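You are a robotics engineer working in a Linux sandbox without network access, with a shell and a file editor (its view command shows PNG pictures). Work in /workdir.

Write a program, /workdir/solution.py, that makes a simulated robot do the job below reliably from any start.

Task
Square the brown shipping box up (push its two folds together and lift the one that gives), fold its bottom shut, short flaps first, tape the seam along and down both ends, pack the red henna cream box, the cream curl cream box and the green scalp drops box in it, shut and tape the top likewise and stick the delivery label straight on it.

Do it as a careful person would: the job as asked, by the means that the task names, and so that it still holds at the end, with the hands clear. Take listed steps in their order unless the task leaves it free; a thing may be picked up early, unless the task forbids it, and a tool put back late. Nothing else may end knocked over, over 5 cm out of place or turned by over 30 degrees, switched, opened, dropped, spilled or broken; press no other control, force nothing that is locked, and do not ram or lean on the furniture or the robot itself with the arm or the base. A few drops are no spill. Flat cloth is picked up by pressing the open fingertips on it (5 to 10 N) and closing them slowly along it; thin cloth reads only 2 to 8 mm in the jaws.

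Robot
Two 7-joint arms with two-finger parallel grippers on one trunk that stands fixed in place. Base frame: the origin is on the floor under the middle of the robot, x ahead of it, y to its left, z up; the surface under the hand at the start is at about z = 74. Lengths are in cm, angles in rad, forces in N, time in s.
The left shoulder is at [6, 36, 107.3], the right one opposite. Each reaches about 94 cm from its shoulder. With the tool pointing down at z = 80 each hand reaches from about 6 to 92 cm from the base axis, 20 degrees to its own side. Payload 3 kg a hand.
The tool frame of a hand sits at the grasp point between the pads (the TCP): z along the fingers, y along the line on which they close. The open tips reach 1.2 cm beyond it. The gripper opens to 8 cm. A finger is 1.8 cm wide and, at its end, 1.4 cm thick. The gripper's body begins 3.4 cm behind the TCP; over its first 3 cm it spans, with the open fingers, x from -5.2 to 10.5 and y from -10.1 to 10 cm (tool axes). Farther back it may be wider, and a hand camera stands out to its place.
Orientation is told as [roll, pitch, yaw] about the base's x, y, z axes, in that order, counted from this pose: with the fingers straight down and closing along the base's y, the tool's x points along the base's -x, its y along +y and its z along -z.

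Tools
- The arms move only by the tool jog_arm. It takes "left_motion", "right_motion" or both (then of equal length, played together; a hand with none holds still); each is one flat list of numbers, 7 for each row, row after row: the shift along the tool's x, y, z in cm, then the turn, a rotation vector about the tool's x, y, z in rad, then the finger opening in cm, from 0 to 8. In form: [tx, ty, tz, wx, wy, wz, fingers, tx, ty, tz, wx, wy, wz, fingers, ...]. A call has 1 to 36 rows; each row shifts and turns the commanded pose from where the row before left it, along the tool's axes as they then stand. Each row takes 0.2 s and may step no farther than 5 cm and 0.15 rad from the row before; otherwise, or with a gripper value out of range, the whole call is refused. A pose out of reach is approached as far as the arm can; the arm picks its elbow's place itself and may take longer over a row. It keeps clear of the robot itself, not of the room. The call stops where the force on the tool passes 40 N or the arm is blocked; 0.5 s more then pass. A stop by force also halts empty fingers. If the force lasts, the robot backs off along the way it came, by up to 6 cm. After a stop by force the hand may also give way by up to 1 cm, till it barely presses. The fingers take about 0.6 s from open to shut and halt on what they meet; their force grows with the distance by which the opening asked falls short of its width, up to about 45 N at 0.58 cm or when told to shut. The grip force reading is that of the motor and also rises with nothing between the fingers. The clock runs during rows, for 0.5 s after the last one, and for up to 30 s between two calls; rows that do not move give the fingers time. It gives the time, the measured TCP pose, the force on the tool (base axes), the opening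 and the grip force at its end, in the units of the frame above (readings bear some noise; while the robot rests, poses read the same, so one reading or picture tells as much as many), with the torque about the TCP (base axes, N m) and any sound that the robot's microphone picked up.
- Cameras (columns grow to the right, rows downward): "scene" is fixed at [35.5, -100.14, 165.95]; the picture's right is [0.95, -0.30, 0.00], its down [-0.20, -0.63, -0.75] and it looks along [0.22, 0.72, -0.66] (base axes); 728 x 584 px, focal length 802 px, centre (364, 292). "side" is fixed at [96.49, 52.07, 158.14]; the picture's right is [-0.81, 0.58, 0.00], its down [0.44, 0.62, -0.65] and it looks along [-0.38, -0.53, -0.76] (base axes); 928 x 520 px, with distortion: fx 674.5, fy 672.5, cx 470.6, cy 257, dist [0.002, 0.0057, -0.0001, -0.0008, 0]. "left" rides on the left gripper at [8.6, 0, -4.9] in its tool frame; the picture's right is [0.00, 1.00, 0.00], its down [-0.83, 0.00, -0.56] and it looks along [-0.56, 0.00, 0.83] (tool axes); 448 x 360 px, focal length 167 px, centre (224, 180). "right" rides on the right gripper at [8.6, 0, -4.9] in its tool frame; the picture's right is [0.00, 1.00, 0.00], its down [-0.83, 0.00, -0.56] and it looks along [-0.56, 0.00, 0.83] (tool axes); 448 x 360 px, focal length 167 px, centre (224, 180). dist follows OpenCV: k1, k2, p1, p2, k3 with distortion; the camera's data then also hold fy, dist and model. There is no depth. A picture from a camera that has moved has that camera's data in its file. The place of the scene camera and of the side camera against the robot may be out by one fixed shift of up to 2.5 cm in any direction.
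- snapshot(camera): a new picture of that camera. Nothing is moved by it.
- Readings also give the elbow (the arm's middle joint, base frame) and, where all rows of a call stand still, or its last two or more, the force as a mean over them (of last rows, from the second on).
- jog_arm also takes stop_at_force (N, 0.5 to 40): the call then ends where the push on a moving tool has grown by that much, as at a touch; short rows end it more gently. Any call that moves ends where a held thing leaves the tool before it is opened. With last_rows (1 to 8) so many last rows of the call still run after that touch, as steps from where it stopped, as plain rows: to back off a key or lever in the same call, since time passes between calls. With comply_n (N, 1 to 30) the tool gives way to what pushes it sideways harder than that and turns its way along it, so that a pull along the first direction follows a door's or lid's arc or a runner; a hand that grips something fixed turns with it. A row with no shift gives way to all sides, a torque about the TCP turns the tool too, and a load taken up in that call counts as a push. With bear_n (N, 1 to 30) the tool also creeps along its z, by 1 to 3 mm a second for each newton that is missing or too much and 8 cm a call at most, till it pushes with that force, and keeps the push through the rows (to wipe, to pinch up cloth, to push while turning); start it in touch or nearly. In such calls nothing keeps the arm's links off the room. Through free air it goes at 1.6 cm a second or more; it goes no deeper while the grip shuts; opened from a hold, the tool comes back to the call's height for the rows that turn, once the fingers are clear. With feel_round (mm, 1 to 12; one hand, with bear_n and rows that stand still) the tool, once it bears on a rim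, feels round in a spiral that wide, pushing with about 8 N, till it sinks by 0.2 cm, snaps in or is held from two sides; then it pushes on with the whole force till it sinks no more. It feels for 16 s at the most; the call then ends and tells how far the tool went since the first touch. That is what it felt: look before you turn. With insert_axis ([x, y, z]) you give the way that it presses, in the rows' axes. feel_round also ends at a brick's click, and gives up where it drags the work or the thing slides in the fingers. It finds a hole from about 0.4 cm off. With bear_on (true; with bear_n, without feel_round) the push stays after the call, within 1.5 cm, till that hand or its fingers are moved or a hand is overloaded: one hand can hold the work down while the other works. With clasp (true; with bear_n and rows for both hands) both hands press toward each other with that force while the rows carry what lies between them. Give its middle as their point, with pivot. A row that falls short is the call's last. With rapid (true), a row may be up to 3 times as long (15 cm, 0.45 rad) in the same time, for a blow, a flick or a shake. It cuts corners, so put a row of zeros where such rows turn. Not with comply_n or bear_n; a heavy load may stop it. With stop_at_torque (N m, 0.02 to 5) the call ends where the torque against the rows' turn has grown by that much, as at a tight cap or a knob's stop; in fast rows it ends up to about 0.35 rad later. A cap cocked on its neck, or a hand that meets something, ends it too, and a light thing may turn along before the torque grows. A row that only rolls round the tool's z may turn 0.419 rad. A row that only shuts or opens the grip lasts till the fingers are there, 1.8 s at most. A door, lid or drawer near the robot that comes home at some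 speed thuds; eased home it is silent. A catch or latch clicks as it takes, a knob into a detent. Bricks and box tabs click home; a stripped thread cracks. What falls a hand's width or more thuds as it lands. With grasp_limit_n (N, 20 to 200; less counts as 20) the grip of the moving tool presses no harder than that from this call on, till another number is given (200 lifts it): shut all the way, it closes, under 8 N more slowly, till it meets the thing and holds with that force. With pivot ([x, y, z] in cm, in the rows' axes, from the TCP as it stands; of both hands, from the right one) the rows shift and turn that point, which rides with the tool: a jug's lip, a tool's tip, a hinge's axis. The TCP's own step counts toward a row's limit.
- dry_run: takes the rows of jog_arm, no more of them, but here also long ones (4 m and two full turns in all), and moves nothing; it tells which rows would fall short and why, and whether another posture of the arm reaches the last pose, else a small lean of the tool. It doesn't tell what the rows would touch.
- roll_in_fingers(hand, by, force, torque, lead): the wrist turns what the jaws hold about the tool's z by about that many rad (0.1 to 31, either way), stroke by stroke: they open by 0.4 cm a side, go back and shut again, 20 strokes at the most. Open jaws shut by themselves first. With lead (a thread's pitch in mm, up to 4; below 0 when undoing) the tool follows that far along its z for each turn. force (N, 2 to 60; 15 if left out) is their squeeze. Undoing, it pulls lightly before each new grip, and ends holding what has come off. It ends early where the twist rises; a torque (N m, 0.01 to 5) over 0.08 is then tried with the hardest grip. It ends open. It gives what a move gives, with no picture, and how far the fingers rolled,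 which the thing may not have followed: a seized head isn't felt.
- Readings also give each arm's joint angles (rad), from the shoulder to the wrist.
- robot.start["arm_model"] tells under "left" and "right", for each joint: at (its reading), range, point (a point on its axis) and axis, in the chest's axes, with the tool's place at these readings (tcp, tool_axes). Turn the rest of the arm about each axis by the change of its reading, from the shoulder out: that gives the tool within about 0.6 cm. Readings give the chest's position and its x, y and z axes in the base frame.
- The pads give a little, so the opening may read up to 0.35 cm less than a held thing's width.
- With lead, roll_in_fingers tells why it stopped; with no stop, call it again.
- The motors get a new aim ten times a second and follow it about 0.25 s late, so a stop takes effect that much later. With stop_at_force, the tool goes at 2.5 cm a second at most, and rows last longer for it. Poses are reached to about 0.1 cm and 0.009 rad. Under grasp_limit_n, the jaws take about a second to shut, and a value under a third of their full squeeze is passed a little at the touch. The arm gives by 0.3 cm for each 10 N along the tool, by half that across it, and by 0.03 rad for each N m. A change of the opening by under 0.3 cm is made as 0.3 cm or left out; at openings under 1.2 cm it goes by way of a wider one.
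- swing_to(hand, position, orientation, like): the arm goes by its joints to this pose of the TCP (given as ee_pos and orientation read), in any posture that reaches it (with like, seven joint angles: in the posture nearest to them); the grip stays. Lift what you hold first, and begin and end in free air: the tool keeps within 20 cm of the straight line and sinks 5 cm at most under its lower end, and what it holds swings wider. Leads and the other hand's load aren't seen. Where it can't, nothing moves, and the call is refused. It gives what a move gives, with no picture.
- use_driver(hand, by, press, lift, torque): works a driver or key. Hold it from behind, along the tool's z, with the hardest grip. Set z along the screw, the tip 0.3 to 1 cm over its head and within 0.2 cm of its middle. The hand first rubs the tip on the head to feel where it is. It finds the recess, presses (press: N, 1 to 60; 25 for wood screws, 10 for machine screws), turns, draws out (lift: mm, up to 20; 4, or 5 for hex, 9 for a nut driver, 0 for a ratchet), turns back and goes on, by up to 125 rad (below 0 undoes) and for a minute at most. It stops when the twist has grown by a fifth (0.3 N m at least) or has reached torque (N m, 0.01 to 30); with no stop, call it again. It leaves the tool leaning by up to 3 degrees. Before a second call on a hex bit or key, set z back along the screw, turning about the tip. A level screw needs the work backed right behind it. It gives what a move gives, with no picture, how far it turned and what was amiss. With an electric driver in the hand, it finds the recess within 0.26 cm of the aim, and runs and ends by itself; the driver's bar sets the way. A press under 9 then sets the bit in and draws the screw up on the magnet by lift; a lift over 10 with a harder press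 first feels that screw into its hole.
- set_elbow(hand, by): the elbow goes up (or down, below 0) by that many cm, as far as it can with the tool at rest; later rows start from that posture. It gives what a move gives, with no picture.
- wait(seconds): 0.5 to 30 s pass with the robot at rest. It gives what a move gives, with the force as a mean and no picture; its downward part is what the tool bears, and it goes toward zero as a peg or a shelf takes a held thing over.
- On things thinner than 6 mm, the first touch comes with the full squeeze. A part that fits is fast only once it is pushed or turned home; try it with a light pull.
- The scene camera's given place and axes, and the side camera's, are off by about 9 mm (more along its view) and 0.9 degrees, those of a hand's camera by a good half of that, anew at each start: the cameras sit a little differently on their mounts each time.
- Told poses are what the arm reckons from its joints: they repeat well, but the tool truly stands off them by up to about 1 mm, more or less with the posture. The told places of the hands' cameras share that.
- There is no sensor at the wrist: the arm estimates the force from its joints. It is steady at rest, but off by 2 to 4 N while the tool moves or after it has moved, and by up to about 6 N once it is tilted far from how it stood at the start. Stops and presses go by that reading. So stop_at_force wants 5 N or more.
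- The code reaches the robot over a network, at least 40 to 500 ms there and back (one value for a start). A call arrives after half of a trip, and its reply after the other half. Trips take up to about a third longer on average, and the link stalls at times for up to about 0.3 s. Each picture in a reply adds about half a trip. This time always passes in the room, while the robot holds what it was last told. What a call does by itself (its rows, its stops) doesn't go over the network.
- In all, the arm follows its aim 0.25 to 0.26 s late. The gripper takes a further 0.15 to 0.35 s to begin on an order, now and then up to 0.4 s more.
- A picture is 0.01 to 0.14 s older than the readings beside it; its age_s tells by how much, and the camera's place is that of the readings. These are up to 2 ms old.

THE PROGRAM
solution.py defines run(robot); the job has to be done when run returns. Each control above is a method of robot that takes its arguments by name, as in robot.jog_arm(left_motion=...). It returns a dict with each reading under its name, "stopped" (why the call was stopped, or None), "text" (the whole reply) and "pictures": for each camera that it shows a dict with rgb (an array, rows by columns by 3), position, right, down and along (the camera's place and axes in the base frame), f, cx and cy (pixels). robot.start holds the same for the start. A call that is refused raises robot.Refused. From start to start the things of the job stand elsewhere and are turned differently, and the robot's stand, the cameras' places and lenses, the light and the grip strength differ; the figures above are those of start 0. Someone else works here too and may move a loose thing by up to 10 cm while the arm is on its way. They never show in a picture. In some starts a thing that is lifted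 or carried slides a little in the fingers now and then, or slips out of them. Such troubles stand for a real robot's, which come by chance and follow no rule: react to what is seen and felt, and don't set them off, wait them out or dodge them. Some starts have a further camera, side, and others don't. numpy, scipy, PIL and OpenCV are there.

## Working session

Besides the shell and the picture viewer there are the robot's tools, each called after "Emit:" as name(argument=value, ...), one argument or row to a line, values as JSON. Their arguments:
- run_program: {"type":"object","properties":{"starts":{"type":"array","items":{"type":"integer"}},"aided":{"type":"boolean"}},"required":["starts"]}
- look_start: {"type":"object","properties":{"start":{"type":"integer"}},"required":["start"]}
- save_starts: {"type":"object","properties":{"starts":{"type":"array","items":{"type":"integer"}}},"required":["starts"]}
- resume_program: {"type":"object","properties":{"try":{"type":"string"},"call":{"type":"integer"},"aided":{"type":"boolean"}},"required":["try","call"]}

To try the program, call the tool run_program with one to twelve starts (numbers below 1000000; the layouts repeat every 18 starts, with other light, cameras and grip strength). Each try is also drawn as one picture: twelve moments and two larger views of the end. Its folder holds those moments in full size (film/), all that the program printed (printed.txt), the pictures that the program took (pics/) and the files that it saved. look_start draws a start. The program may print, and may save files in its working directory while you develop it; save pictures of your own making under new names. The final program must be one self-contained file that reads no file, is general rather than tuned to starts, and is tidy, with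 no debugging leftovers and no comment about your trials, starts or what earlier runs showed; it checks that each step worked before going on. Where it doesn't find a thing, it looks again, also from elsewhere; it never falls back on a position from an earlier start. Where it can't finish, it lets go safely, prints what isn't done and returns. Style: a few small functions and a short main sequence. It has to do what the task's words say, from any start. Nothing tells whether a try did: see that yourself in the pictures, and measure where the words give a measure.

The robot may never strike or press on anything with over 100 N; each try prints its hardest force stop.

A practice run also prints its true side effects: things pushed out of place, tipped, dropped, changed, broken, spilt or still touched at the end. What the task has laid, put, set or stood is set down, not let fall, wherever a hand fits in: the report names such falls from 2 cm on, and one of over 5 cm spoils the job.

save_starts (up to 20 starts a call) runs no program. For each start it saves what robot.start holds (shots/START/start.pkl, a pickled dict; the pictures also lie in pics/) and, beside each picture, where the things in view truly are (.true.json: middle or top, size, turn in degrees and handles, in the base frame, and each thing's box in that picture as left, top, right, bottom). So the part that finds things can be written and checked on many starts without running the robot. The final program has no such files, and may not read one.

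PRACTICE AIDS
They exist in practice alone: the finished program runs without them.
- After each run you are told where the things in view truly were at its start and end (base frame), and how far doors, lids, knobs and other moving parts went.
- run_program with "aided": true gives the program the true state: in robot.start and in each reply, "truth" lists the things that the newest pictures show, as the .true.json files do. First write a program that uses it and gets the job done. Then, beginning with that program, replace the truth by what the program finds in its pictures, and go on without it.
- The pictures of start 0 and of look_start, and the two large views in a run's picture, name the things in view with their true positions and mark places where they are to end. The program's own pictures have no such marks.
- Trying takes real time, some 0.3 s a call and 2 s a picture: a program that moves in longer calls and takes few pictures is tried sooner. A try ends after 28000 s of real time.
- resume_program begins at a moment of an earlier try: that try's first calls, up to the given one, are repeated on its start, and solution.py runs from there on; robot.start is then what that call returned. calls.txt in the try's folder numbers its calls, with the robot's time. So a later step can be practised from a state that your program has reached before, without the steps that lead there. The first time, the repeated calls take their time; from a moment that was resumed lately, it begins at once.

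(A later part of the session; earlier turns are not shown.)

View /workdir/v/a.png

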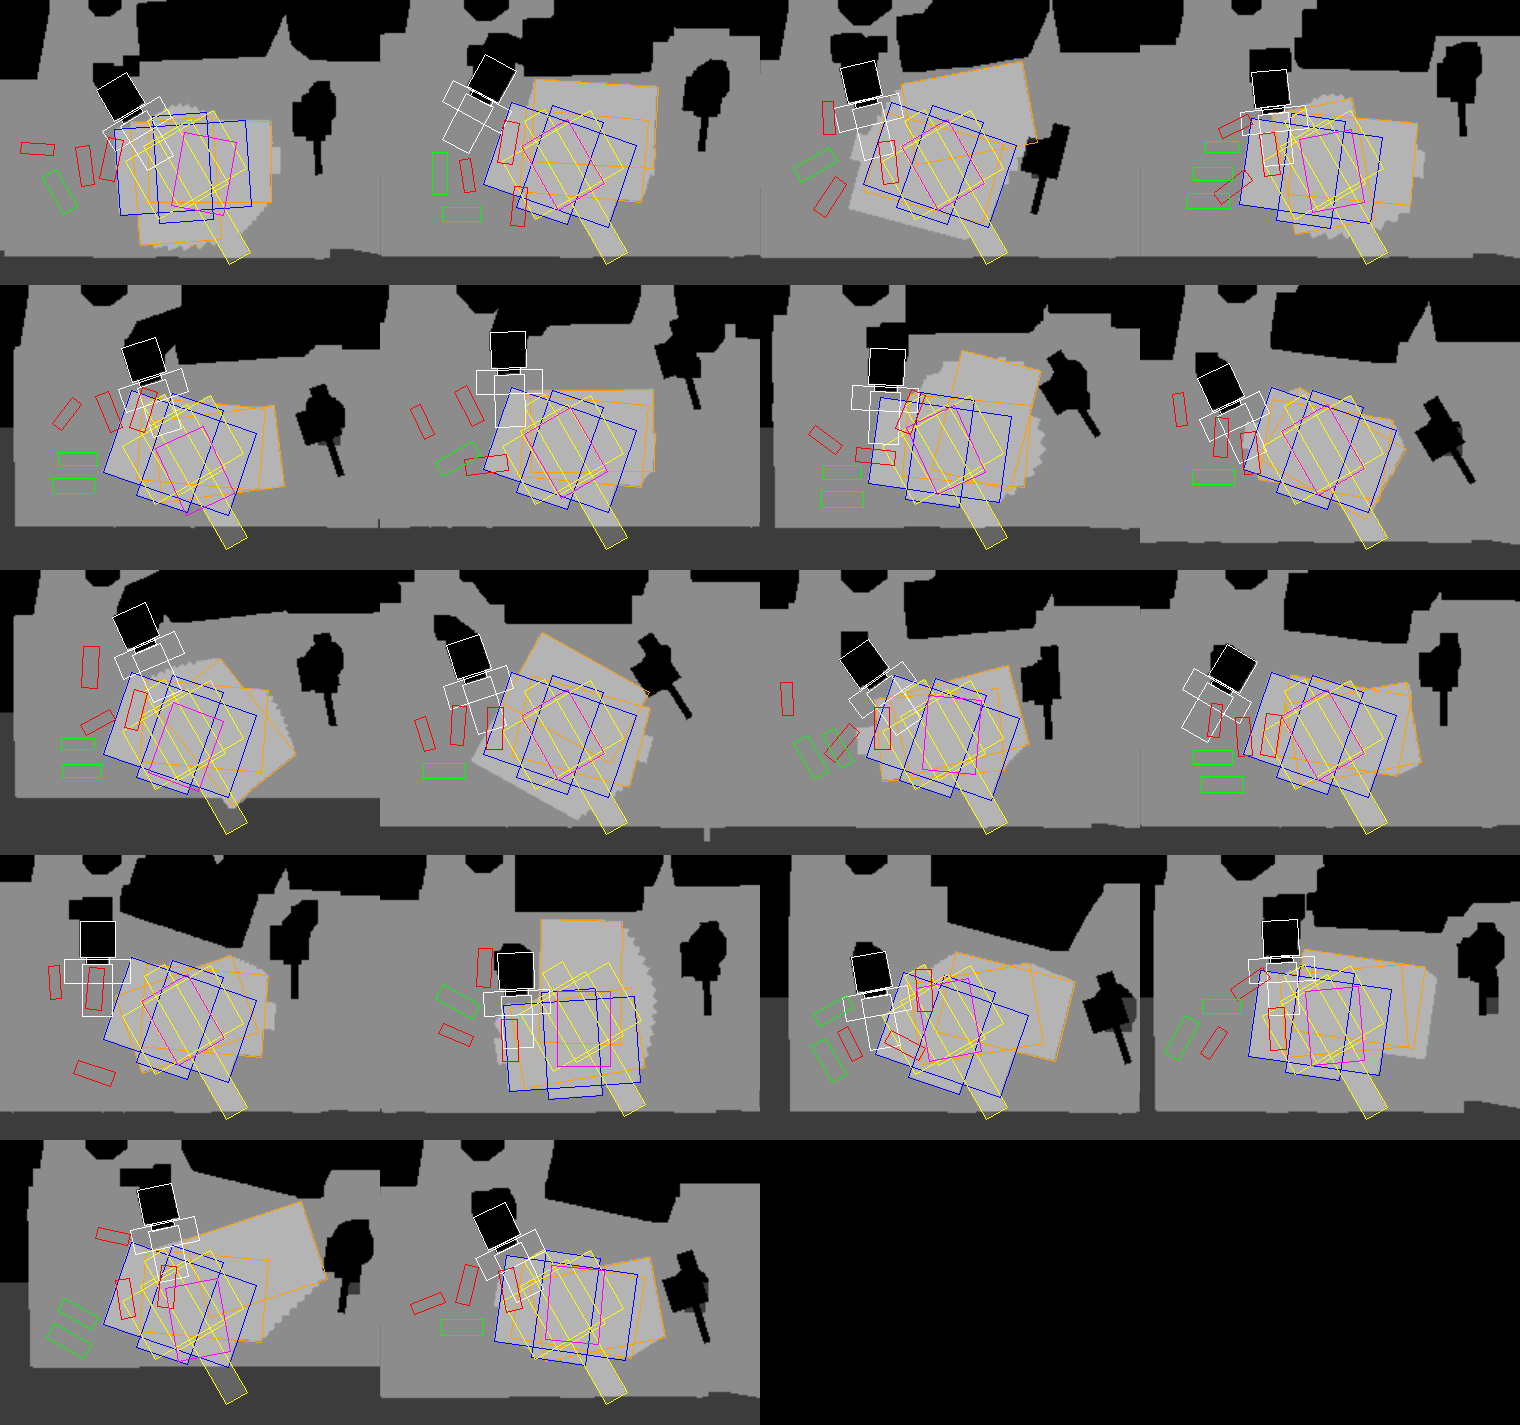

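```bash
cd /workdir; ls; wc src/*.py; cat src/a_base.py src/b_motion.py
```

```text
__pycache__
al.py
bak
bc.py
boxlib.py
bt.py
build.sh
crop.py
dev.py
dry.py
e1.py
ed.py
ex.py
ik1.py
kin.py
lay.py
lg.sh
mk.sh
nv.py
pics
pipe.py
pl.py
runs
shots
show.py
solution.py
src
st
start0
sv.py
t.py
tl.sh
util.py
v
vt.py
xlib.py
   96   376  2814 src/a_base.py
  109   624  5570 src/b_motion.py
  246  1757 13224 src/c_vision.py
  169  1275  9409 src/d_plan.py
  273  1614 13131 src/e_steps.py
  306  1895 14914 src/f_box.py
   49   211  1963 src/g_main.py
 1248  7752 61025 total
"""Squares up a shipping box, tapes its bottom, packs three cartons, tapes its top and labels it.

Lengths are in cm, angles in degrees, forces in N. Things are found with the two hand cameras.
"""
import itertools
import re
from contextlib import suppress

import cv2
import numpy as np
from numpy.linalg import norm
from scipy.ndimage import distance_transform_edt, map_coordinates
from scipy.optimize import least_squares
from scipy.spatial.transform import Rotation

HANDS = ("left", "right")
SIDE = {"left": 1, "right": -1}
SHOULDER = {"left": (6, 36), "right": (6, -36)}
HOME = {"left": np.array([48., 25, 108]), "right": np.array([48., -48, 108])}
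WRIST = {"left": -75, "right": 53}      # the middle of the range of yaws with the fingers down
TABLE = 74.0
CAMERA = (8.6, 0, -4.9)                 # in the tool frame
END, WALL = 12.2, 8.68                  # from the middle of the box to its end walls and long walls
UPRIGHT, ON_FLAPS = 84.25, 92.65        # the height of the box's rim
CARTONS = {"green": (11.0, 3.8, 3.6), "cream": (13.0, 4.6, 3.8), "red": (14.0, 5.2, 3.6)}


class Trouble(Exception):
    """A step did not work."""


# ---------------------------------------------------------------- geometry

def vec(*values):
    return np.array(values, float)


def sin(angle):
    return np.sin(np.radians(angle))


def cos(angle):
    return np.cos(np.radians(angle))


def rot(rotvec):
    return Rotation.from_rotvec(rotvec).as_matrix()


def spin(before, after):
    return Rotation.from_matrix(before.T @ after).as_rotvec()


def rx(angle):
    return rot([np.radians(angle), 0, 0])


def ry(angle):
    return rot([0, np.radians(angle), 0])


def rz(angle):
    return rot([0, 0, np.radians(angle)])


def down(yaw=0):
    """Tool axes with the fingers down. At yaw 0 they close along y and the camera looks toward +x."""
    return rz(yaw) @ np.diag([-1., 1, -1])


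def wrap(angle, around=0, period=360):
    return (angle - around + period / 2) % period - period / 2 + around


def block(xs, ys, zs):
    return np.array(list(itertools.product(xs, ys, zs)), float)


class Frame:
    """A level frame. Calling it turns a tool pose given in it into a waypoint."""

    def __init__(self, x, y, yaw, z=0.):
        self.origin, self.yaw, self.axes = vec(x, y, z), yaw, rz(yaw)

    def __call__(self, x, y, z, axes=None, gap=None):
        return self.world(vec(x, y, z)), None if axes is None else self.axes @ axes, gap

    def tip(self, point, axes, part, gap=None):
        """The waypoint that brings a part of the tool to a point."""
        return self(*(vec(*point) - axes @ vec(*part)), axes, gap)

    def world(self, points):
        return self.origin + np.asarray(points) @ self.axes.T

    def local(self, points):
        return (np.asarray(points) - self.origin) @ self.axes


# ---------------------------------------------------------------- moving and looking

def grip(gap):
    return None, None, gap


def interpolate(aims, routes, step, turn):
    """Cuts routes that are played together into poses at most step cm and turn degrees apart."""
    poses = []
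    for waypoints in itertools.zip_longest(*routes.values(), fillvalue=grip(None)):
        ends = {hand: [old if new is None else new for old, new in zip(aims[hand], waypoint)]
                for hand, waypoint in zip(routes, waypoints)}
        moves = {hand: (ends[hand][0] - aims[hand][0], spin(aims[hand][1], ends[hand][1])) for hand in routes}
        count = int(max(max(norm(shift) / step, np.degrees(norm(twist)) / turn) for shift, twist in moves.values()) + .999) or 1
        poses += [{hand: (aims[hand][0] + t * shift, aims[hand][1] @ rot(t * twist), ends[hand][2])
                   for hand, (shift, twist) in moves.items()} for t in np.arange(1, count + 1) / count]
        aims = ends
    return poses


class Bot:
    """The robot, and what it has learnt of the room. A waypoint is (position, axes, gap); None keeps a value."""

    def __init__(self, robot):
        self.robot, self.reply = robot, robot.start
        self.aim = {hand: (*self.pose(hand), 8.) for hand in HANDS}
        self.holding, self.attempt, self.sounds = None, 0, []
        self.colour, self.mount = {}, {hand: np.zeros(6) for hand in HANDS}
        self.place, self.rim, self.depth = {}, None, 0
        self.work = self.taping = self.zone = self.table = self.room = None

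    def read(self, hand, what):
        return np.array(self.reply[f"{hand}_{what}"], float)

    def pose(self, hand):
        return self.read(hand, "ee_pos"), Rotation.from_euler("xyz", self.read(hand, "orientation")).as_matrix() @ down()

    def take_pose(self, *hands):
        """Goes on from where the hands are, after the robot has changed their aim by itself."""
        for hand in hands:
            self.aim[hand] = (*self.pose(hand), self.aim[hand][2])

    def go(self, left=(), right=(), step=4., turn=8.5, **options):
        """Moves through the waypoints. Tells whether a touch (stop_at_force) ended the move."""
        routes = {hand: route for hand, route in zip(HANDS, (left, right)) if route}
        poses = interpolate(self.aim, routes, step, turn)
        while poses:
            rows = {hand + "_motion": [] for hand in routes}
            for pose in poses[:36]:
                for hand, (position, axes, gap) in pose.items():
                    before, turned, _ = self.aim[hand]
                    rows[hand + "_motion"] += map(float, (*(position - before) @ turned, *spin(turned, axes), gap))
                self.aim.update(pose)
            self.reply = self.robot.jog_arm(**rows, **options)
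            stop, text = self.reply["stopped"] or "", self.reply["text"]
            self.sounds += re.findall(r"\w+", " ".join(re.findall("heard: (.*)", text)))
            missed = max(norm(self.pose(hand)[0] - self.aim[hand][0]) for hand in routes)
            self.take_pose(*(HANDS if stop else routes if "out of reach" in text else ()))
            if "held thing" in stop and not self.holding:
                poses = poses[min(int(re.search(r"row (\d+)", text).group(1)), len(poses)) - 1:]
            elif "held thing" in stop:
                lost, self.holding = self.holding, None
                raise Trouble(f"the {lost} slipped out of the hand")
            elif stop and ("stop_at_force" not in options or "its limit" in stop):
                raise Trouble(stop)
            elif stop:
                return True
            elif "out of reach" in text and missed > 2:
                raise Trouble("a pose is out of reach")
            else:
                poses = poses[36:]
            poses = interpolate(self.aim, {hand: [pose[hand] for pose in poses] for hand in routes}, step + .3, turn + .05)
        return False

    def both(self, waypoint, values, **options):
        """Moves the hands as a pair: waypoint takes the hand's side and one of the values."""
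        return self.go(*[[waypoint(SIDE[hand], *value) for value in values] for hand in HANDS], **options)

    def above(self, hand, position, yaw, gap=None):
        """A route to a pose with the fingers down that turns the wrist within its range."""
        here, axes, _ = self.aim[hand]
        now = wrap(np.degrees(np.arctan2(-axes[1, 0], -axes[0, 0])), WRIST[hand])
        return [((here + position) / 2, down((now + yaw) / 2), gap), (position, down(yaw), gap)]

    def raised(self, hand, height):
        return vec(*self.aim[hand][0][:2], max(height, self.aim[hand][0][2])), None, None

    def swing(self, hand, position, axes, like):
        orientation = Rotation.from_matrix(axes @ down()).as_euler("xyz")
        self.reply = self.robot.swing_to(hand=hand, position=position.tolist(), orientation=orientation.tolist(), like=like)
        self.take_pose(hand)
        if self.reply["stopped"]:
            raise Trouble(self.reply["stopped"])

    def home(self, *hands):
        for hand in hands:
            self.swing(hand, HOME[hand], down(), [.2, 0, 0, 2.2, 0, .9, .1])

    def wait(self, seconds):
        self.reply = self.robot.wait(seconds=seconds)

    def picture(self, hand):
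        position, axes = self.pose(hand)
        return {**self.robot.snapshot(camera=hand)["pictures"][hand], "fingertips": position + axes @ (1, 0, 1.2)}

    def look(self, *hands):
        return [View(hand, self.picture(hand), self.colour[hand], self.mount[hand]) for hand in hands]
```

```bash
cd /workdir; cat src/c_vision.py src/d_plan.py
```

```text
# ---------------------------------------------------------------- vision

# Ranges of log(red / green), log(blue / green) and log(green), all relative to the table's colour.
COLOURS = {"table": ((-.08, .08), (-.12, .09), (-1.2, 1)), "card": ((.25, .5), (-.42, -.08), (-2, 1)),
           "red": ((.33, 9), (-.07, 1), (-2, 1)), "cream": ((.16, .29), (-.08, .075), (-.1, 2)),
           "green": ((-9, -.1), (-9, 0), (-1.2, 1)), "white": ((.1, .22), (.085, .25), (.1, 2)),
           "tape": ((.33, 1), (-2, -.42), (-2, 1))}
CELL, CORNER = .5, vec(15, -95)         # the map of the table
WIDE = (16, 9, 5, 3, 2)                 # how far edges are sought, in pixels, from a rough guess on
GRID = np.stack(np.meshgrid(*[c + CELL * np.arange(n) for c, n in zip(CORNER, (190, 320))], indexing="ij"), -1)


def table_colour(pictures):
    pixels = np.vstack([p["rgb"][:220:3, ::3].reshape(-1, 3) for p in pictures]) + 4.
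    greenish = (pixels[:, 1] > 1.02 * pixels[:, 0]) & (pixels[:, 1] > pixels[:, 2]) & (pixels[:, 1] > 50)
    return np.median(pixels[greenish], 0)


class View:
    """A hand camera's picture. mount is the camera's error of place and axes, shared by its views."""

    def __init__(self, hand, picture, table, mount):
        self.hand, self.mount = hand, mount
        self.place = vec(*picture["position"])
        self.axes = Rotation.from_matrix(np.c_[picture["right"], picture["down"], picture["along"]]).as_matrix()
        self.focal, self.centre = vec(picture["f"], picture.get("fy", picture["f"])), vec(picture["cx"], picture["cy"])
        image = picture["rgb"].astype(np.float32)
        if picture.get("dist") is not None:
            image = cv2.undistort(image, np.r_[np.c_[np.diag(self.focal), self.centre], [[0, 0, 1]]], vec(*picture["dist"]))
        self.rgb = (cv2.GaussianBlur(image, (0, 0), .7) + 4) / table.astype(np.float32)
        self.limit = vec(image.shape[1], self.project(picture["fingertips"])[1]) - 4

    def mask(self, colour):
        red, green, blue = np.log(self.rgb).transpose(2, 0, 1)
        tests = zip((red - green, blue - green, green), COLOURS[colour])
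        return np.all([(low < value) & (value < high) for value, (low, high) in tests], 0).astype(np.float32)

    def contrast(self, colour):
        """A picture in which a thing of that colour is brighter than what lies round it."""
        warmth = self.rgb[..., 0] - self.rgb[..., 1]
        return {"green": -warmth, "white": self.rgb[..., 2] - .3}.get(colour, warmth)

    def project(self, points, mount=None):
        mount = self.mount if mount is None else mount
        local = ((points - self.place) @ self.axes - mount[:3]) @ rot(np.radians(mount[3:]))
        return self.centre - .5 + self.focal * local[..., :2] / np.maximum(local[..., 2:], .5)

    def shows(self, pixels):
        """Which of the pixels lie in the picture, above the fingers."""
        return ((pixels > 3) & (pixels < self.limit)).all(-1)


def sample(image, pixels):
    return map_coordinates(image, [pixels[..., 1], pixels[..., 0]], order=1, mode="nearest")


def share(views, colour, points):
    """For each point, the share of the views of it that show the colour there, and their number."""
    hits, count = np.zeros((2, *points.shape[:-1]))
    for view in views:
        pixels = view.project(points)
        seen = view.shows(pixels)
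        hits += seen * sample(view.mask(colour), pixels)
        count += seen
    return hits / np.maximum(count, 1), count


def level(z):
    return np.dstack([GRID, np.full(GRID.shape[:2], z)])


def search(views, layers, yaws, near=None):
    """Yields the poses on the table that best show a pattern of (colour, height, weight of x and y) layers."""
    maps = [share(views, colour, level(z))[0].astype(np.float32) for colour, z, _ in layers]
    offsets = np.stack(np.meshgrid(*[CELL * np.arange(-56, 57)] * 2, indexing="ij"), -1)
    scores = []
    for yaw in yaws:
        kernels = [weight(*np.moveaxis(offsets @ rz(yaw)[:2, :2], -1, 0)).astype(np.float32) for _, _, weight in layers]
        scores.append(np.mean([cv2.filter2D(m, -1, k / k[k > 0].sum(), borderType=cv2.BORDER_CONSTANT)
                               for m, k in zip(maps, kernels)], 0))
    best = np.max(scores, 0) * (GRID[..., 0] < 96 if near is None else norm(GRID - near[:2], axis=-1) < 16)
    for _ in range(3):
        cell = np.unravel_index(best.argmax(), best.shape)
        yield vec(*GRID[cell], yaws[np.argmax([score[cell] for score in scores])])
        best[norm(GRID - GRID[cell], axis=-1) < 7] = 0


def patch(length, width, centre=(0, 0), rim=2.5):
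    """A weight that is 1 on a rectangle and negative round it."""
    def weight(x, y):
        outside = np.maximum(abs(x - centre[0]) - length / 2, abs(y - centre[1]) - width / 2)
        return np.where(outside < 0, 1, -.5 * (outside < rim))
    return weight


def outline(view, parts):
    """Points along the silhouette of convex parts: corner numbers, the share between them, and the normals."""
    pixels, first = view.project(np.vstack(parts)), np.cumsum([0] + [len(part) for part in parts])
    hulls = [a + cv2.convexHull(pixels[a:b].astype(np.float32), returnPoints=False)[:, 0] for a, b in zip(first, first[1:])]
    rows = []
    for hull in hulls:
        for i, j in zip(hull, np.roll(hull, -1)):
            length = norm(pixels[j] - pixels[i])
            if 1 < length < 2000:
                normal = (pixels[j] - pixels[i])[::-1] * (1, -1) / length
                rows += [(i, j, t, *normal) for t in np.linspace(0, 1, 3 + int(min(length / 5, 60)))[1:-1]]
    rows = np.reshape(rows, (-1, 5))
    at = view.project(between(parts, rows))
    keep = view.shows(at)
    for hull in hulls:
        corners, edges = pixels[hull], pixels[np.roll(hull, -1)] - pixels[hull]
        offsets = (at + .3 * rows[:, 3:])[:, None] - corners
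        keep &= (offsets[..., 0] * edges[:, 1] - offsets[..., 1] * edges[:, 0] > 0).any(1)
    return rows[keep]


def between(parts, rows):
    corners = np.vstack(parts)
    return corners[rows[:, 0].astype(int)] * (1 - rows[:, 2:3]) + corners[rows[:, 1].astype(int)] * rows[:, 2:3]


def find_edges(view, colour, parts, reach):
    """Looks across the silhouette for the thing's edge. Gives the rows with one, its pixels, and the rows' number."""
    rows = outline(view, parts)
    at, steps = view.project(between(parts, rows)), np.arange(-reach - 1.5, reach + 1.6, .5)
    profile = sample(view.contrast(colour), at[:, None] + steps[:, None] * rows[:, None, 3:])
    drop = profile[:, :-6] - profile[:, 6:]
    inner, each = (drop - .5 * abs(profile[:, 6:]))[:, 1:-1], np.arange(len(rows))
    peak = inner.argmax(1) + 1
    before, top, after = (drop[each, peak + k] for k in (-1, 0, 1))
    found = (inner.max(1) > .025) & (2 * top > before + after)
    shift = steps[peak + 3] + .5 * np.clip((after - before) / np.maximum(4 * top - 2 * before - 2 * after, 1e-6), -2, 2)
    return rows[found], (at + shift[:, None] * rows[:, 3:])[found], len(rows)


def fit(views, models, guesses, reaches=WIDE[1:], calibrate=False):
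    """Fits models (colour, shape function) to their edges in the views.

    Gives their parameters and the share of each outline that lies on an edge. With calibrate
    the cameras' mounts are fitted too.
    """
    cuts = np.cumsum([len(guess) for guess in guesses])
    mounts = {view.hand: view.mount for view in views}
    start = np.concatenate([*guesses, *(mounts.values() if calibrate else ())])
    firmness = np.concatenate([np.where(np.arange(len(guess)) < 2, 1, .2) for guess in guesses] + [np.ones(len(start) - cuts[-1])])

    def errors(values):
        *poses, rest = np.split(values, cuts)
        trial = dict(zip(mounts, rest.reshape(-1, 6)))
        shapes = [shape(pose) for (_, shape), pose in zip(models, poses)]
        return [((view.project(between(shapes[n], rows), trial.get(view.hand)) - pixels) * rows[:, 3:]).sum(1)
                for n, view, rows, pixels, _ in edges]

    def residuals(values, scale):
        error = np.concatenate(errors(values)) / scale
        return np.r_[scale * np.sign(error) * np.sqrt(np.log1p(error ** 2)), firmness * (values - start)]

    values = start
    for reach in reaches:
        poses = np.split(values, cuts)[:-1]
        edges = [(n, view, *find_edges(view, colour, shape(poses[n]), reach))
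                 for n, (colour, shape) in enumerate(models) for view in views]
        values = start + least_squares(lambda step: residuals(start + step, reach / 4), values - start, method="lm",
                                       x_scale=1., max_nfev=15 * len(start)).x
        for mount, new in zip(mounts.values(), values[cuts[-1]:].reshape(-1, 6)):
            mount[:] = new
    good, total = np.zeros((2, len(models)))
    for (n, *_, count), error in zip(edges, errors(values)):
        good[n] += (abs(error) < 1.5).sum()
        total[n] += count
    return np.split(values, cuts)[:-1], good / np.maximum(total, 25)


# ---------------------------------------------------------------- the things

def rigid(colour, *parts):
    return colour, lambda pose: [Frame(*pose, TABLE).world(part) for part in parts]


def disc(x, y, radius, zs):
    return np.array([rz(a) @ vec(radius, 0, z) + (x, y, 0) for a in range(0, 360, 15) for z in zs])


def carton_block(name):
    length, width, height = CARTONS[name]
    return block((-length / 2, length / 2), (-width / 2, width / 2), (0, height))


# The flat box has x toward the fold that gives and y toward its top flaps. The gun's origin is where it is
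# gripped, with x toward its roller. The label has x toward the end that lies on the feeder.
ROLL = disc(8.92, 2.65, 5.33, (.5, 5.55))
HANDLE = np.vstack([block((-9.8, 2.8), (-.95, .95), (1.6, 4.25)), block((-9.3, 2.8), (-.45, .45), (1.1, 4.75))])
LABEL = block((-5.7, 5.7), (-3.8, 3.8), (0,))
MODELS = {name: rigid(name, carton_block(name)) for name in CARTONS}
MODELS["flat"] = rigid("card", block((-20.5, 3.5), (-13.6, 13.6), (0, .35)), block((-3.5, 20.5), (-13.6, 13.6), (1.05, 1.4)),
                       block((-20.5, -3.5), (-13.15, 13.15), (.45, .8)), block((3.5, 20.5), (-13.15, 13.15), (.3, .65)))
MODELS["label"] = rigid("white", LABEL + (0, 0, 7.5))
MODELS["gun"] = rigid("red", ROLL, HANDLE)
PATTERNS = {name: ([(name, TABLE + size[2], patch(*size[:2]))], range(-90, 90, 10)) for name, size in CARTONS.items()}
PATTERNS["flat"] = [("card", TABLE + 1, patch(41, 27.2))], range(-180, 0, 4)
PATTERNS["label"] = [("white", TABLE + 7.5, patch(11.4, 7.6, rim=2))], range(-90, 90, 10)
PATTERNS["gun"] = [("red", TABLE + 4.4, patch(12, 2.4, (-3.8, 0), 2)), ("red", TABLE + 5.5, patch(6, 6, (8.9, 2.6), 2)),
                   ("tape", TABLE + 4.5, lambda x, y: 1. * (abs(np.hypot(x - 8.9, y - 2.6) - 4.6) < 1))], range(-180, 180, 8)


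def box_parts(skew, flaps, lower_flaps):
    """The walls and the flaps, from the middle of the rim. The upper flaps are those at -x, +x, -y and +y."""
    along, across, up = vec(1, 0, 0), rz(-skew)[:, 1], vec(0, 0, 1)
    parts = [np.vstack([block((-x, x), (-y, y), (-10.1, -.1)) for x, y in ((12, 8.72), (12.22, 8.1))]) @ [along, across, up]]
    hinges = [(-END * along - up / 4, -across, 7.9), (END * along - up / 4, across, 7.9),
              (-WALL * across, along, 11.6), (WALL * across, -along, 11.6)]
    for (middle, axis, half), angle in zip(hinges, flaps):
        flap, axes = block((-half, half), (-.17, .17), (0, 8.5)), [axis, np.cross(up, axis), up]
        parts += [middle + flap @ rx(angle) @ axes] + [(middle + flap @ axes) * (1, 1, -1) - 10.1 * up] * lower_flaps
    return parts


def fit_box(views, rim, pose):
    """Finds the box near a pose: x, y, yaw, skew and the upper flaps' angles. With no rim it lies on its side."""
    def shape(pose):
        parts = box_parts(pose[3], pose[4:], rim != UPRIGHT)
        if rim:
            return [Frame(*pose[:3], rim).world(part) for part in parts]
        return [Frame(*pose[:3], TABLE + .25 + WALL * cos(pose[3])).world((part + (0, 0, 5.05)) @ rx(-90)) for part in parts]

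    layers = ([("card", z, patch(24.6, 17.6)) for z in (TABLE + 1, rim - 1)] if rim else
              [("card", TABLE + .5 + WALL * cos(pose[3]) * (1 + k), patch(24.6, 27, (k * WALL * sin(pose[3]), 0))) for k in (-1, 1)])
    place = next(search(views, layers, pose[2] + np.arange(-40, 41, 8), pose))
    (rough,), _ = fit(views, [("card", shape)], [np.r_[place, pose[3:]]], WIDE[:3])
    (pose,), (quality,) = fit(views, [("card", shape)], [np.r_[rough[:4], pose[4:]]])
    return quality, pose


def orient_flat(views, pose):
    """Turns the flat box's pose by half a turn if the dark slots between its flaps lie the other way."""
    def brightness(x):
        ratios = []
        for view in views:
            lines = block((-12, -10, -8, 8, 10, 12), x + np.arange(-2, 2.1, .25), (1,))[:, [1, 0, 2]].reshape(6, -1, 3)
            pixels = view.project(Frame(*pose, TABLE).world(lines))
            values = sample(view.rgb[..., 1], pixels)[view.shows(pixels).all(1)]
            ratios += [line.min() / np.median(line) for line in values]
        return np.median(ratios or [.8])
    return turned(pose, wrap(pose[2] + 180 * (brightness(3.5) < brightness(-3.5)), -90))


# ---------------------------------------------------------------- planning where things go

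# Footprints are lists of rectangles (x from, x to, y from, y to), each in the frame of its thing.
FLAT = [(-20.5, 20.5, -13.6, 13.6)]
GUN = [(-10, 3, -1.2, 1.2), (3, 14.5, -4.7, 8), (14.5, 21, -4.7, 1)]
FEEDER = [(-3.4, 8.6, -5.9, 5.9), (-5.7, -3.4, -3.8, 3.8)]
LABEL_HAND = [(-23, -5.7, -5, 5), (-12, -4, -11, 11)]
GRIP_OFFSET = 2.65                      # a carton is held this far off its middle, so that the hand fits in the box
CARTON_HAND = [(-.8, 7.8, -10.2, 10.2), (-7.9, -.8, -3, 3)]
SQUARING_HANDS = [(-29.2, 26.3, -10.2, 10.2), (-36.5, 33.5, -2.5, 2.5)]
SQUARING_FINGERS = [(-27.5, 24, -4.5, 4.5)]
BOX = [(-12.4, 12.4, -8.9, 8.9)]
FLIPPING = [(-14.5, 14.5, -22, 22), (-18, 18, -9, 9)]
SHIFTING = [(-12.5, 12.5, -9, 9), (-11, 11, -17, 17)]
TAPING = [(-36, 19, -4, 4), *SHIFTING]
FOLD_YAW, TAPE_YAW, PACK_YAW = -25, 30, -19


def carton_print(name, fingers=False):
    length, width, _ = CARTONS[name]
    return [(GRIP_OFFSET - 1, GRIP_OFFSET + 1, -width / 2 - 2.3, width / 2 + 2.3) if fingers
            else (-length / 2, length / 2, -width / 2, width / 2)]


def covered(pose, footprint):
    """The cells of the map under a footprint."""
    x, y, _ = np.moveaxis(Frame(*pose).local(level(0)), -1, 0)
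    return np.any([(a < x) & (x < b) & (c < y) & (y < d) for a, b, c, d in footprint], 0)


def clearance(taken):
    """A map of the distance from the cells that are taken, negative within them."""
    return CELL * (distance_transform_edt(~taken) - distance_transform_edt(taken))


def crowding(room, poses, footprint, margin):
    """How far a footprint at each of the poses comes within the margin of what a clearance map shows."""
    points = np.concatenate([(np.linspace(a, b, int((b - a) / 2.5) + 2)[:, None]
                              + 1j * np.linspace(c, d, int((d - c) / 2.5) + 2)).ravel() for a, b, c, d in footprint])
    at = (poses[..., :2] - CORNER) @ [[1], [1j]] + np.exp(1j * np.radians(poses[..., 2:])) * points
    return np.maximum(margin - map_coordinates(room, [at.real / CELL, at.imag / CELL], order=1, mode="nearest").min(-1), 0)


def turned(poses, yaw):
    return poses * (1, 1, 0) + (0, 0, yaw)


def overreach(hand, poses, least, most):
    distance = norm(poses[..., :2] - SHOULDER[hand], axis=-1)
    return np.maximum(np.maximum(least - distance, distance - most), 0)


def map_room(bot, views):
    """Maps how far each place is from an obstacle (room), and from that or the table's edge (table)."""
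    part, count = share(views, "table", level(TABLE))
    loose = np.any([covered(bot.place["flat"], FLAT)] + [covered(bot.place[n], carton_print(n)) for n in CARTONS], 0)
    free = (part * count > np.minimum(count / 2, 1.5)) | (clearance(loose) < 1.5)
    free = cv2.morphologyEx(free.astype(np.uint8), cv2.MORPH_CLOSE, np.ones((11, 11))) > 0
    fixed = covered(bot.place["gun"], GUN) | covered(bot.place["label"], FEEDER)
    bot.table, bot.room = clearance(fixed | ~free), clearance(fixed | ~free & (GRID[..., 0] > 62))


def choose_work_place(bot):
    """Where the box is to stand, and at which yaw it is to be turned over."""
    poses = block(range(47, 58), range(-23, -7), (PACK_YAW, -8, 4))
    cost = (crowding(bot.room, poses, FLIPPING, 2) + crowding(bot.room, turned(poses, FOLD_YAW), SHIFTING, 2)
            + crowding(bot.table, poses, [(-14, 14, -9, 9)], 1) + overreach("left", poses, 0, 71.5) / 2)
    return poses[(10 * cost + norm((poses - (55, -15, PACK_YAW)) * (1, .7, .2), axis=1)).argmin()]


def choose_taping_place(bot):
    """Where the tape gun has room at both ends of the box."""
    poses = block(range(53, 61), range(-25, -12), (TAPE_YAW,))
    cost = crowding(bot.room, poses, TAPING, 3) + overreach("right", poses, 52, 99) + overreach("left", poses, 0, 75) / 2
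    return poses[(10 * cost + norm(poses[:, :2] - (55.5, -16), axis=1)).argmin()]


def label_hand(bot):
    """The left hand takes the label unless that is too far for it."""
    return "right" if overreach("left", Frame(*bot.place["label"]).world((-20, 0, 0)), 0, 78) else "left"


def choose_label_place(bot):
    """Where the shut box leaves room for the hand that takes the label."""
    now, yaws = bot.place["box"][:3], range(-35, 31 if label_hand(bot) == "left" else -19, 5)
    poses = block(range(46, 59), range(-28, -9), yaws)
    room = np.minimum(bot.table, clearance(covered(bot.place["label"], LABEL_HAND)))
    cost = crowding(room, poses, BOX, 2.5) + crowding(bot.room, poses, SHIFTING, 2) + overreach("left", poses, 0, 75) / 2
    return poses[(10 * cost + norm((poses - now) * (1, 1, .1), axis=1)).argmin()]


def choose_box_path(bot, start, goal):
    """The poses through which the standing box gets to a goal by turns and two moves across its length."""
    paths = []
    for one, two in itertools.product((start[2], goal[2], FOLD_YAW, TAPE_YAW), repeat=2):
        across = np.array([rz(one)[:, 1], rz(two)[:, 1]])
        lengths = np.linalg.solve(across @ across.T + .02 * np.eye(2), across @ (goal - start))
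        middle, end = start + np.cumsum(lengths[:, None] * across, 0)
        stops = [start, turned(start, one), turned(middle, one), turned(middle, two), turned(end, two), turned(end, goal[2])]
        paths.append(np.linspace(stops[:-1], stops[1:], 7, axis=1).reshape(-1, 3))
    paths = np.array(paths)
    cost = crowding(bot.room, paths, SHIFTING, 2) + crowding(bot.table, paths, BOX, 0) + overreach("left", paths, 0, 77) / 2
    length = norm(np.diff(paths, axis=1) * (1, 1, .15), axis=2).sum(1)
    return paths[(10 * cost.max(1) + 6 * norm(paths[:, -1] - goal, axis=1) + length).argmin()]


def choose_flat_path(bot):
    """The poses through which the flat box is slid to where both hands have room to square it up."""
    start = bot.place["flat"]
    goals = block(range(49, 64), range(-30, -6), range(-105, -79, 5))
    wrists = goals[:, :2] + 37.6 * np.c_[cos(goals[:, 2] - 100), sin(goals[:, 2] - 100)]    # of the hand that stands it up
    cost = (crowding(bot.table, goals, FLAT, 1) + crowding(bot.room, goals, FLAT, 3.5) + crowding(bot.room, goals, SQUARING_HANDS, 1.5)
            + overreach("right", wrists, 15.5, 99))
    goal = goals[(10 * cost + norm((goals - (58, -23, -95)) * (1, .5, .15), axis=1)).argmin()]
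    stops = block(range(42, 70, 2), range(-40, -7, 2), np.linspace(start[2], goal[2], 5))
    paths = np.concatenate([np.linspace(start, stops, 8, axis=1), np.linspace(stops, goal, 8, axis=1)[:, 1:]], 1)
    cost = crowding(bot.room, paths, FLAT, 2.5) ** 2 + crowding(bot.table, paths, FLAT, -7) ** 2
    length = norm(np.diff(paths, axis=1) * (1, 1, .3), axis=2).sum(1)
    return paths[(10 * cost.sum(1) + length).argmin()]


def work_zone(bot, path):
    """The cells that have to be free of cartons."""
    shifts = [*choose_box_path(bot, turned(bot.work, FOLD_YAW), bot.taping), *choose_box_path(bot, bot.taping, bot.work)]
    prints = [(path[-1], SQUARING_FINGERS), (bot.work, FLIPPING), (bot.taping, TAPING),
              *[(pose, FLAT) for pose in path], *[(pose, BOX) for pose in shifts]]
    return np.any([covered(*item) for item in prints], 0)


def neighbours(bot, name, flat=True):
    """A clearance map of the other things that lie loose on the table."""
    prints = {"box": BOX, **{other: carton_print(other) for other in CARTONS}, **({"flat": FLAT} if flat else {})}
    others = [covered(bot.place[other][:3], prints[other]) for other in prints if other != name and other in bot.place]
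    return clearance(np.any(others, 0))


def grasp_cost(bot, name, poses, margin=0):
    """How badly the left hand fits round a carton at poses whose yaw is the hand's."""
    return (crowding(bot.room, poses, CARTON_HAND, margin + .6)
            + crowding(neighbours(bot, name, False), poses, carton_print(name, True), margin)
            + np.maximum(abs(poses[:, 2] - WRIST["left"]) - 125, 0) / 5 + overreach("left", poses, 26, 78))


def choose_grasp(bot, name):
    """The carton's pose with the yaw that the hand is to take, and whether the hand fits there."""
    poses = np.array([turned(bot.place[name], wrap(bot.place[name][2] + half, WRIST["left"])) for half in (0, 180)])
    cost = grasp_cost(bot, name, poses)
    best = (cost + abs(poses[:, 2] - WRIST["left"]) / 1000).argmin()
    return poses[best], cost[best] < .3


def choose_nudge(bot, name):
    """A short slide that takes a carton to where the hand fits round it."""
    start, shifts = bot.place[name], block(range(-12, 13), range(-12, 13), (0,))
    paths = np.linspace(start, start + shifts, 8, axis=1)
    cost = (crowding(np.minimum(bot.table, neighbours(bot, name)), paths, carton_print(name), .5).sum(1)
            + grasp_cost(bot, name, choose_grasp(bot, name)[0] + shifts, 1.5))
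    return paths[(5 * cost + norm(shifts, axis=1)).argmin()]


def choose_parking(bot, name, zone):
    """A place for a carton outside the work zone."""
    poses, footprint = block(np.arange(34, 76, 1.5), np.arange(4, 48, 1.5), range(-150, 1, 30)), carton_print(name)
    cost = (crowding(bot.table, poses, footprint, 3) + crowding(clearance(zone), poses, footprint, 2.5)
            + crowding(neighbours(bot, name), poses, footprint, 4) + grasp_cost(bot, name, poses, 1)
            + overreach("left", poses, 37, 99))
    return poses[(20 * cost + norm((poses - (52, 18, -90)) * (1, 1, .05), axis=1)).argmin()]
```

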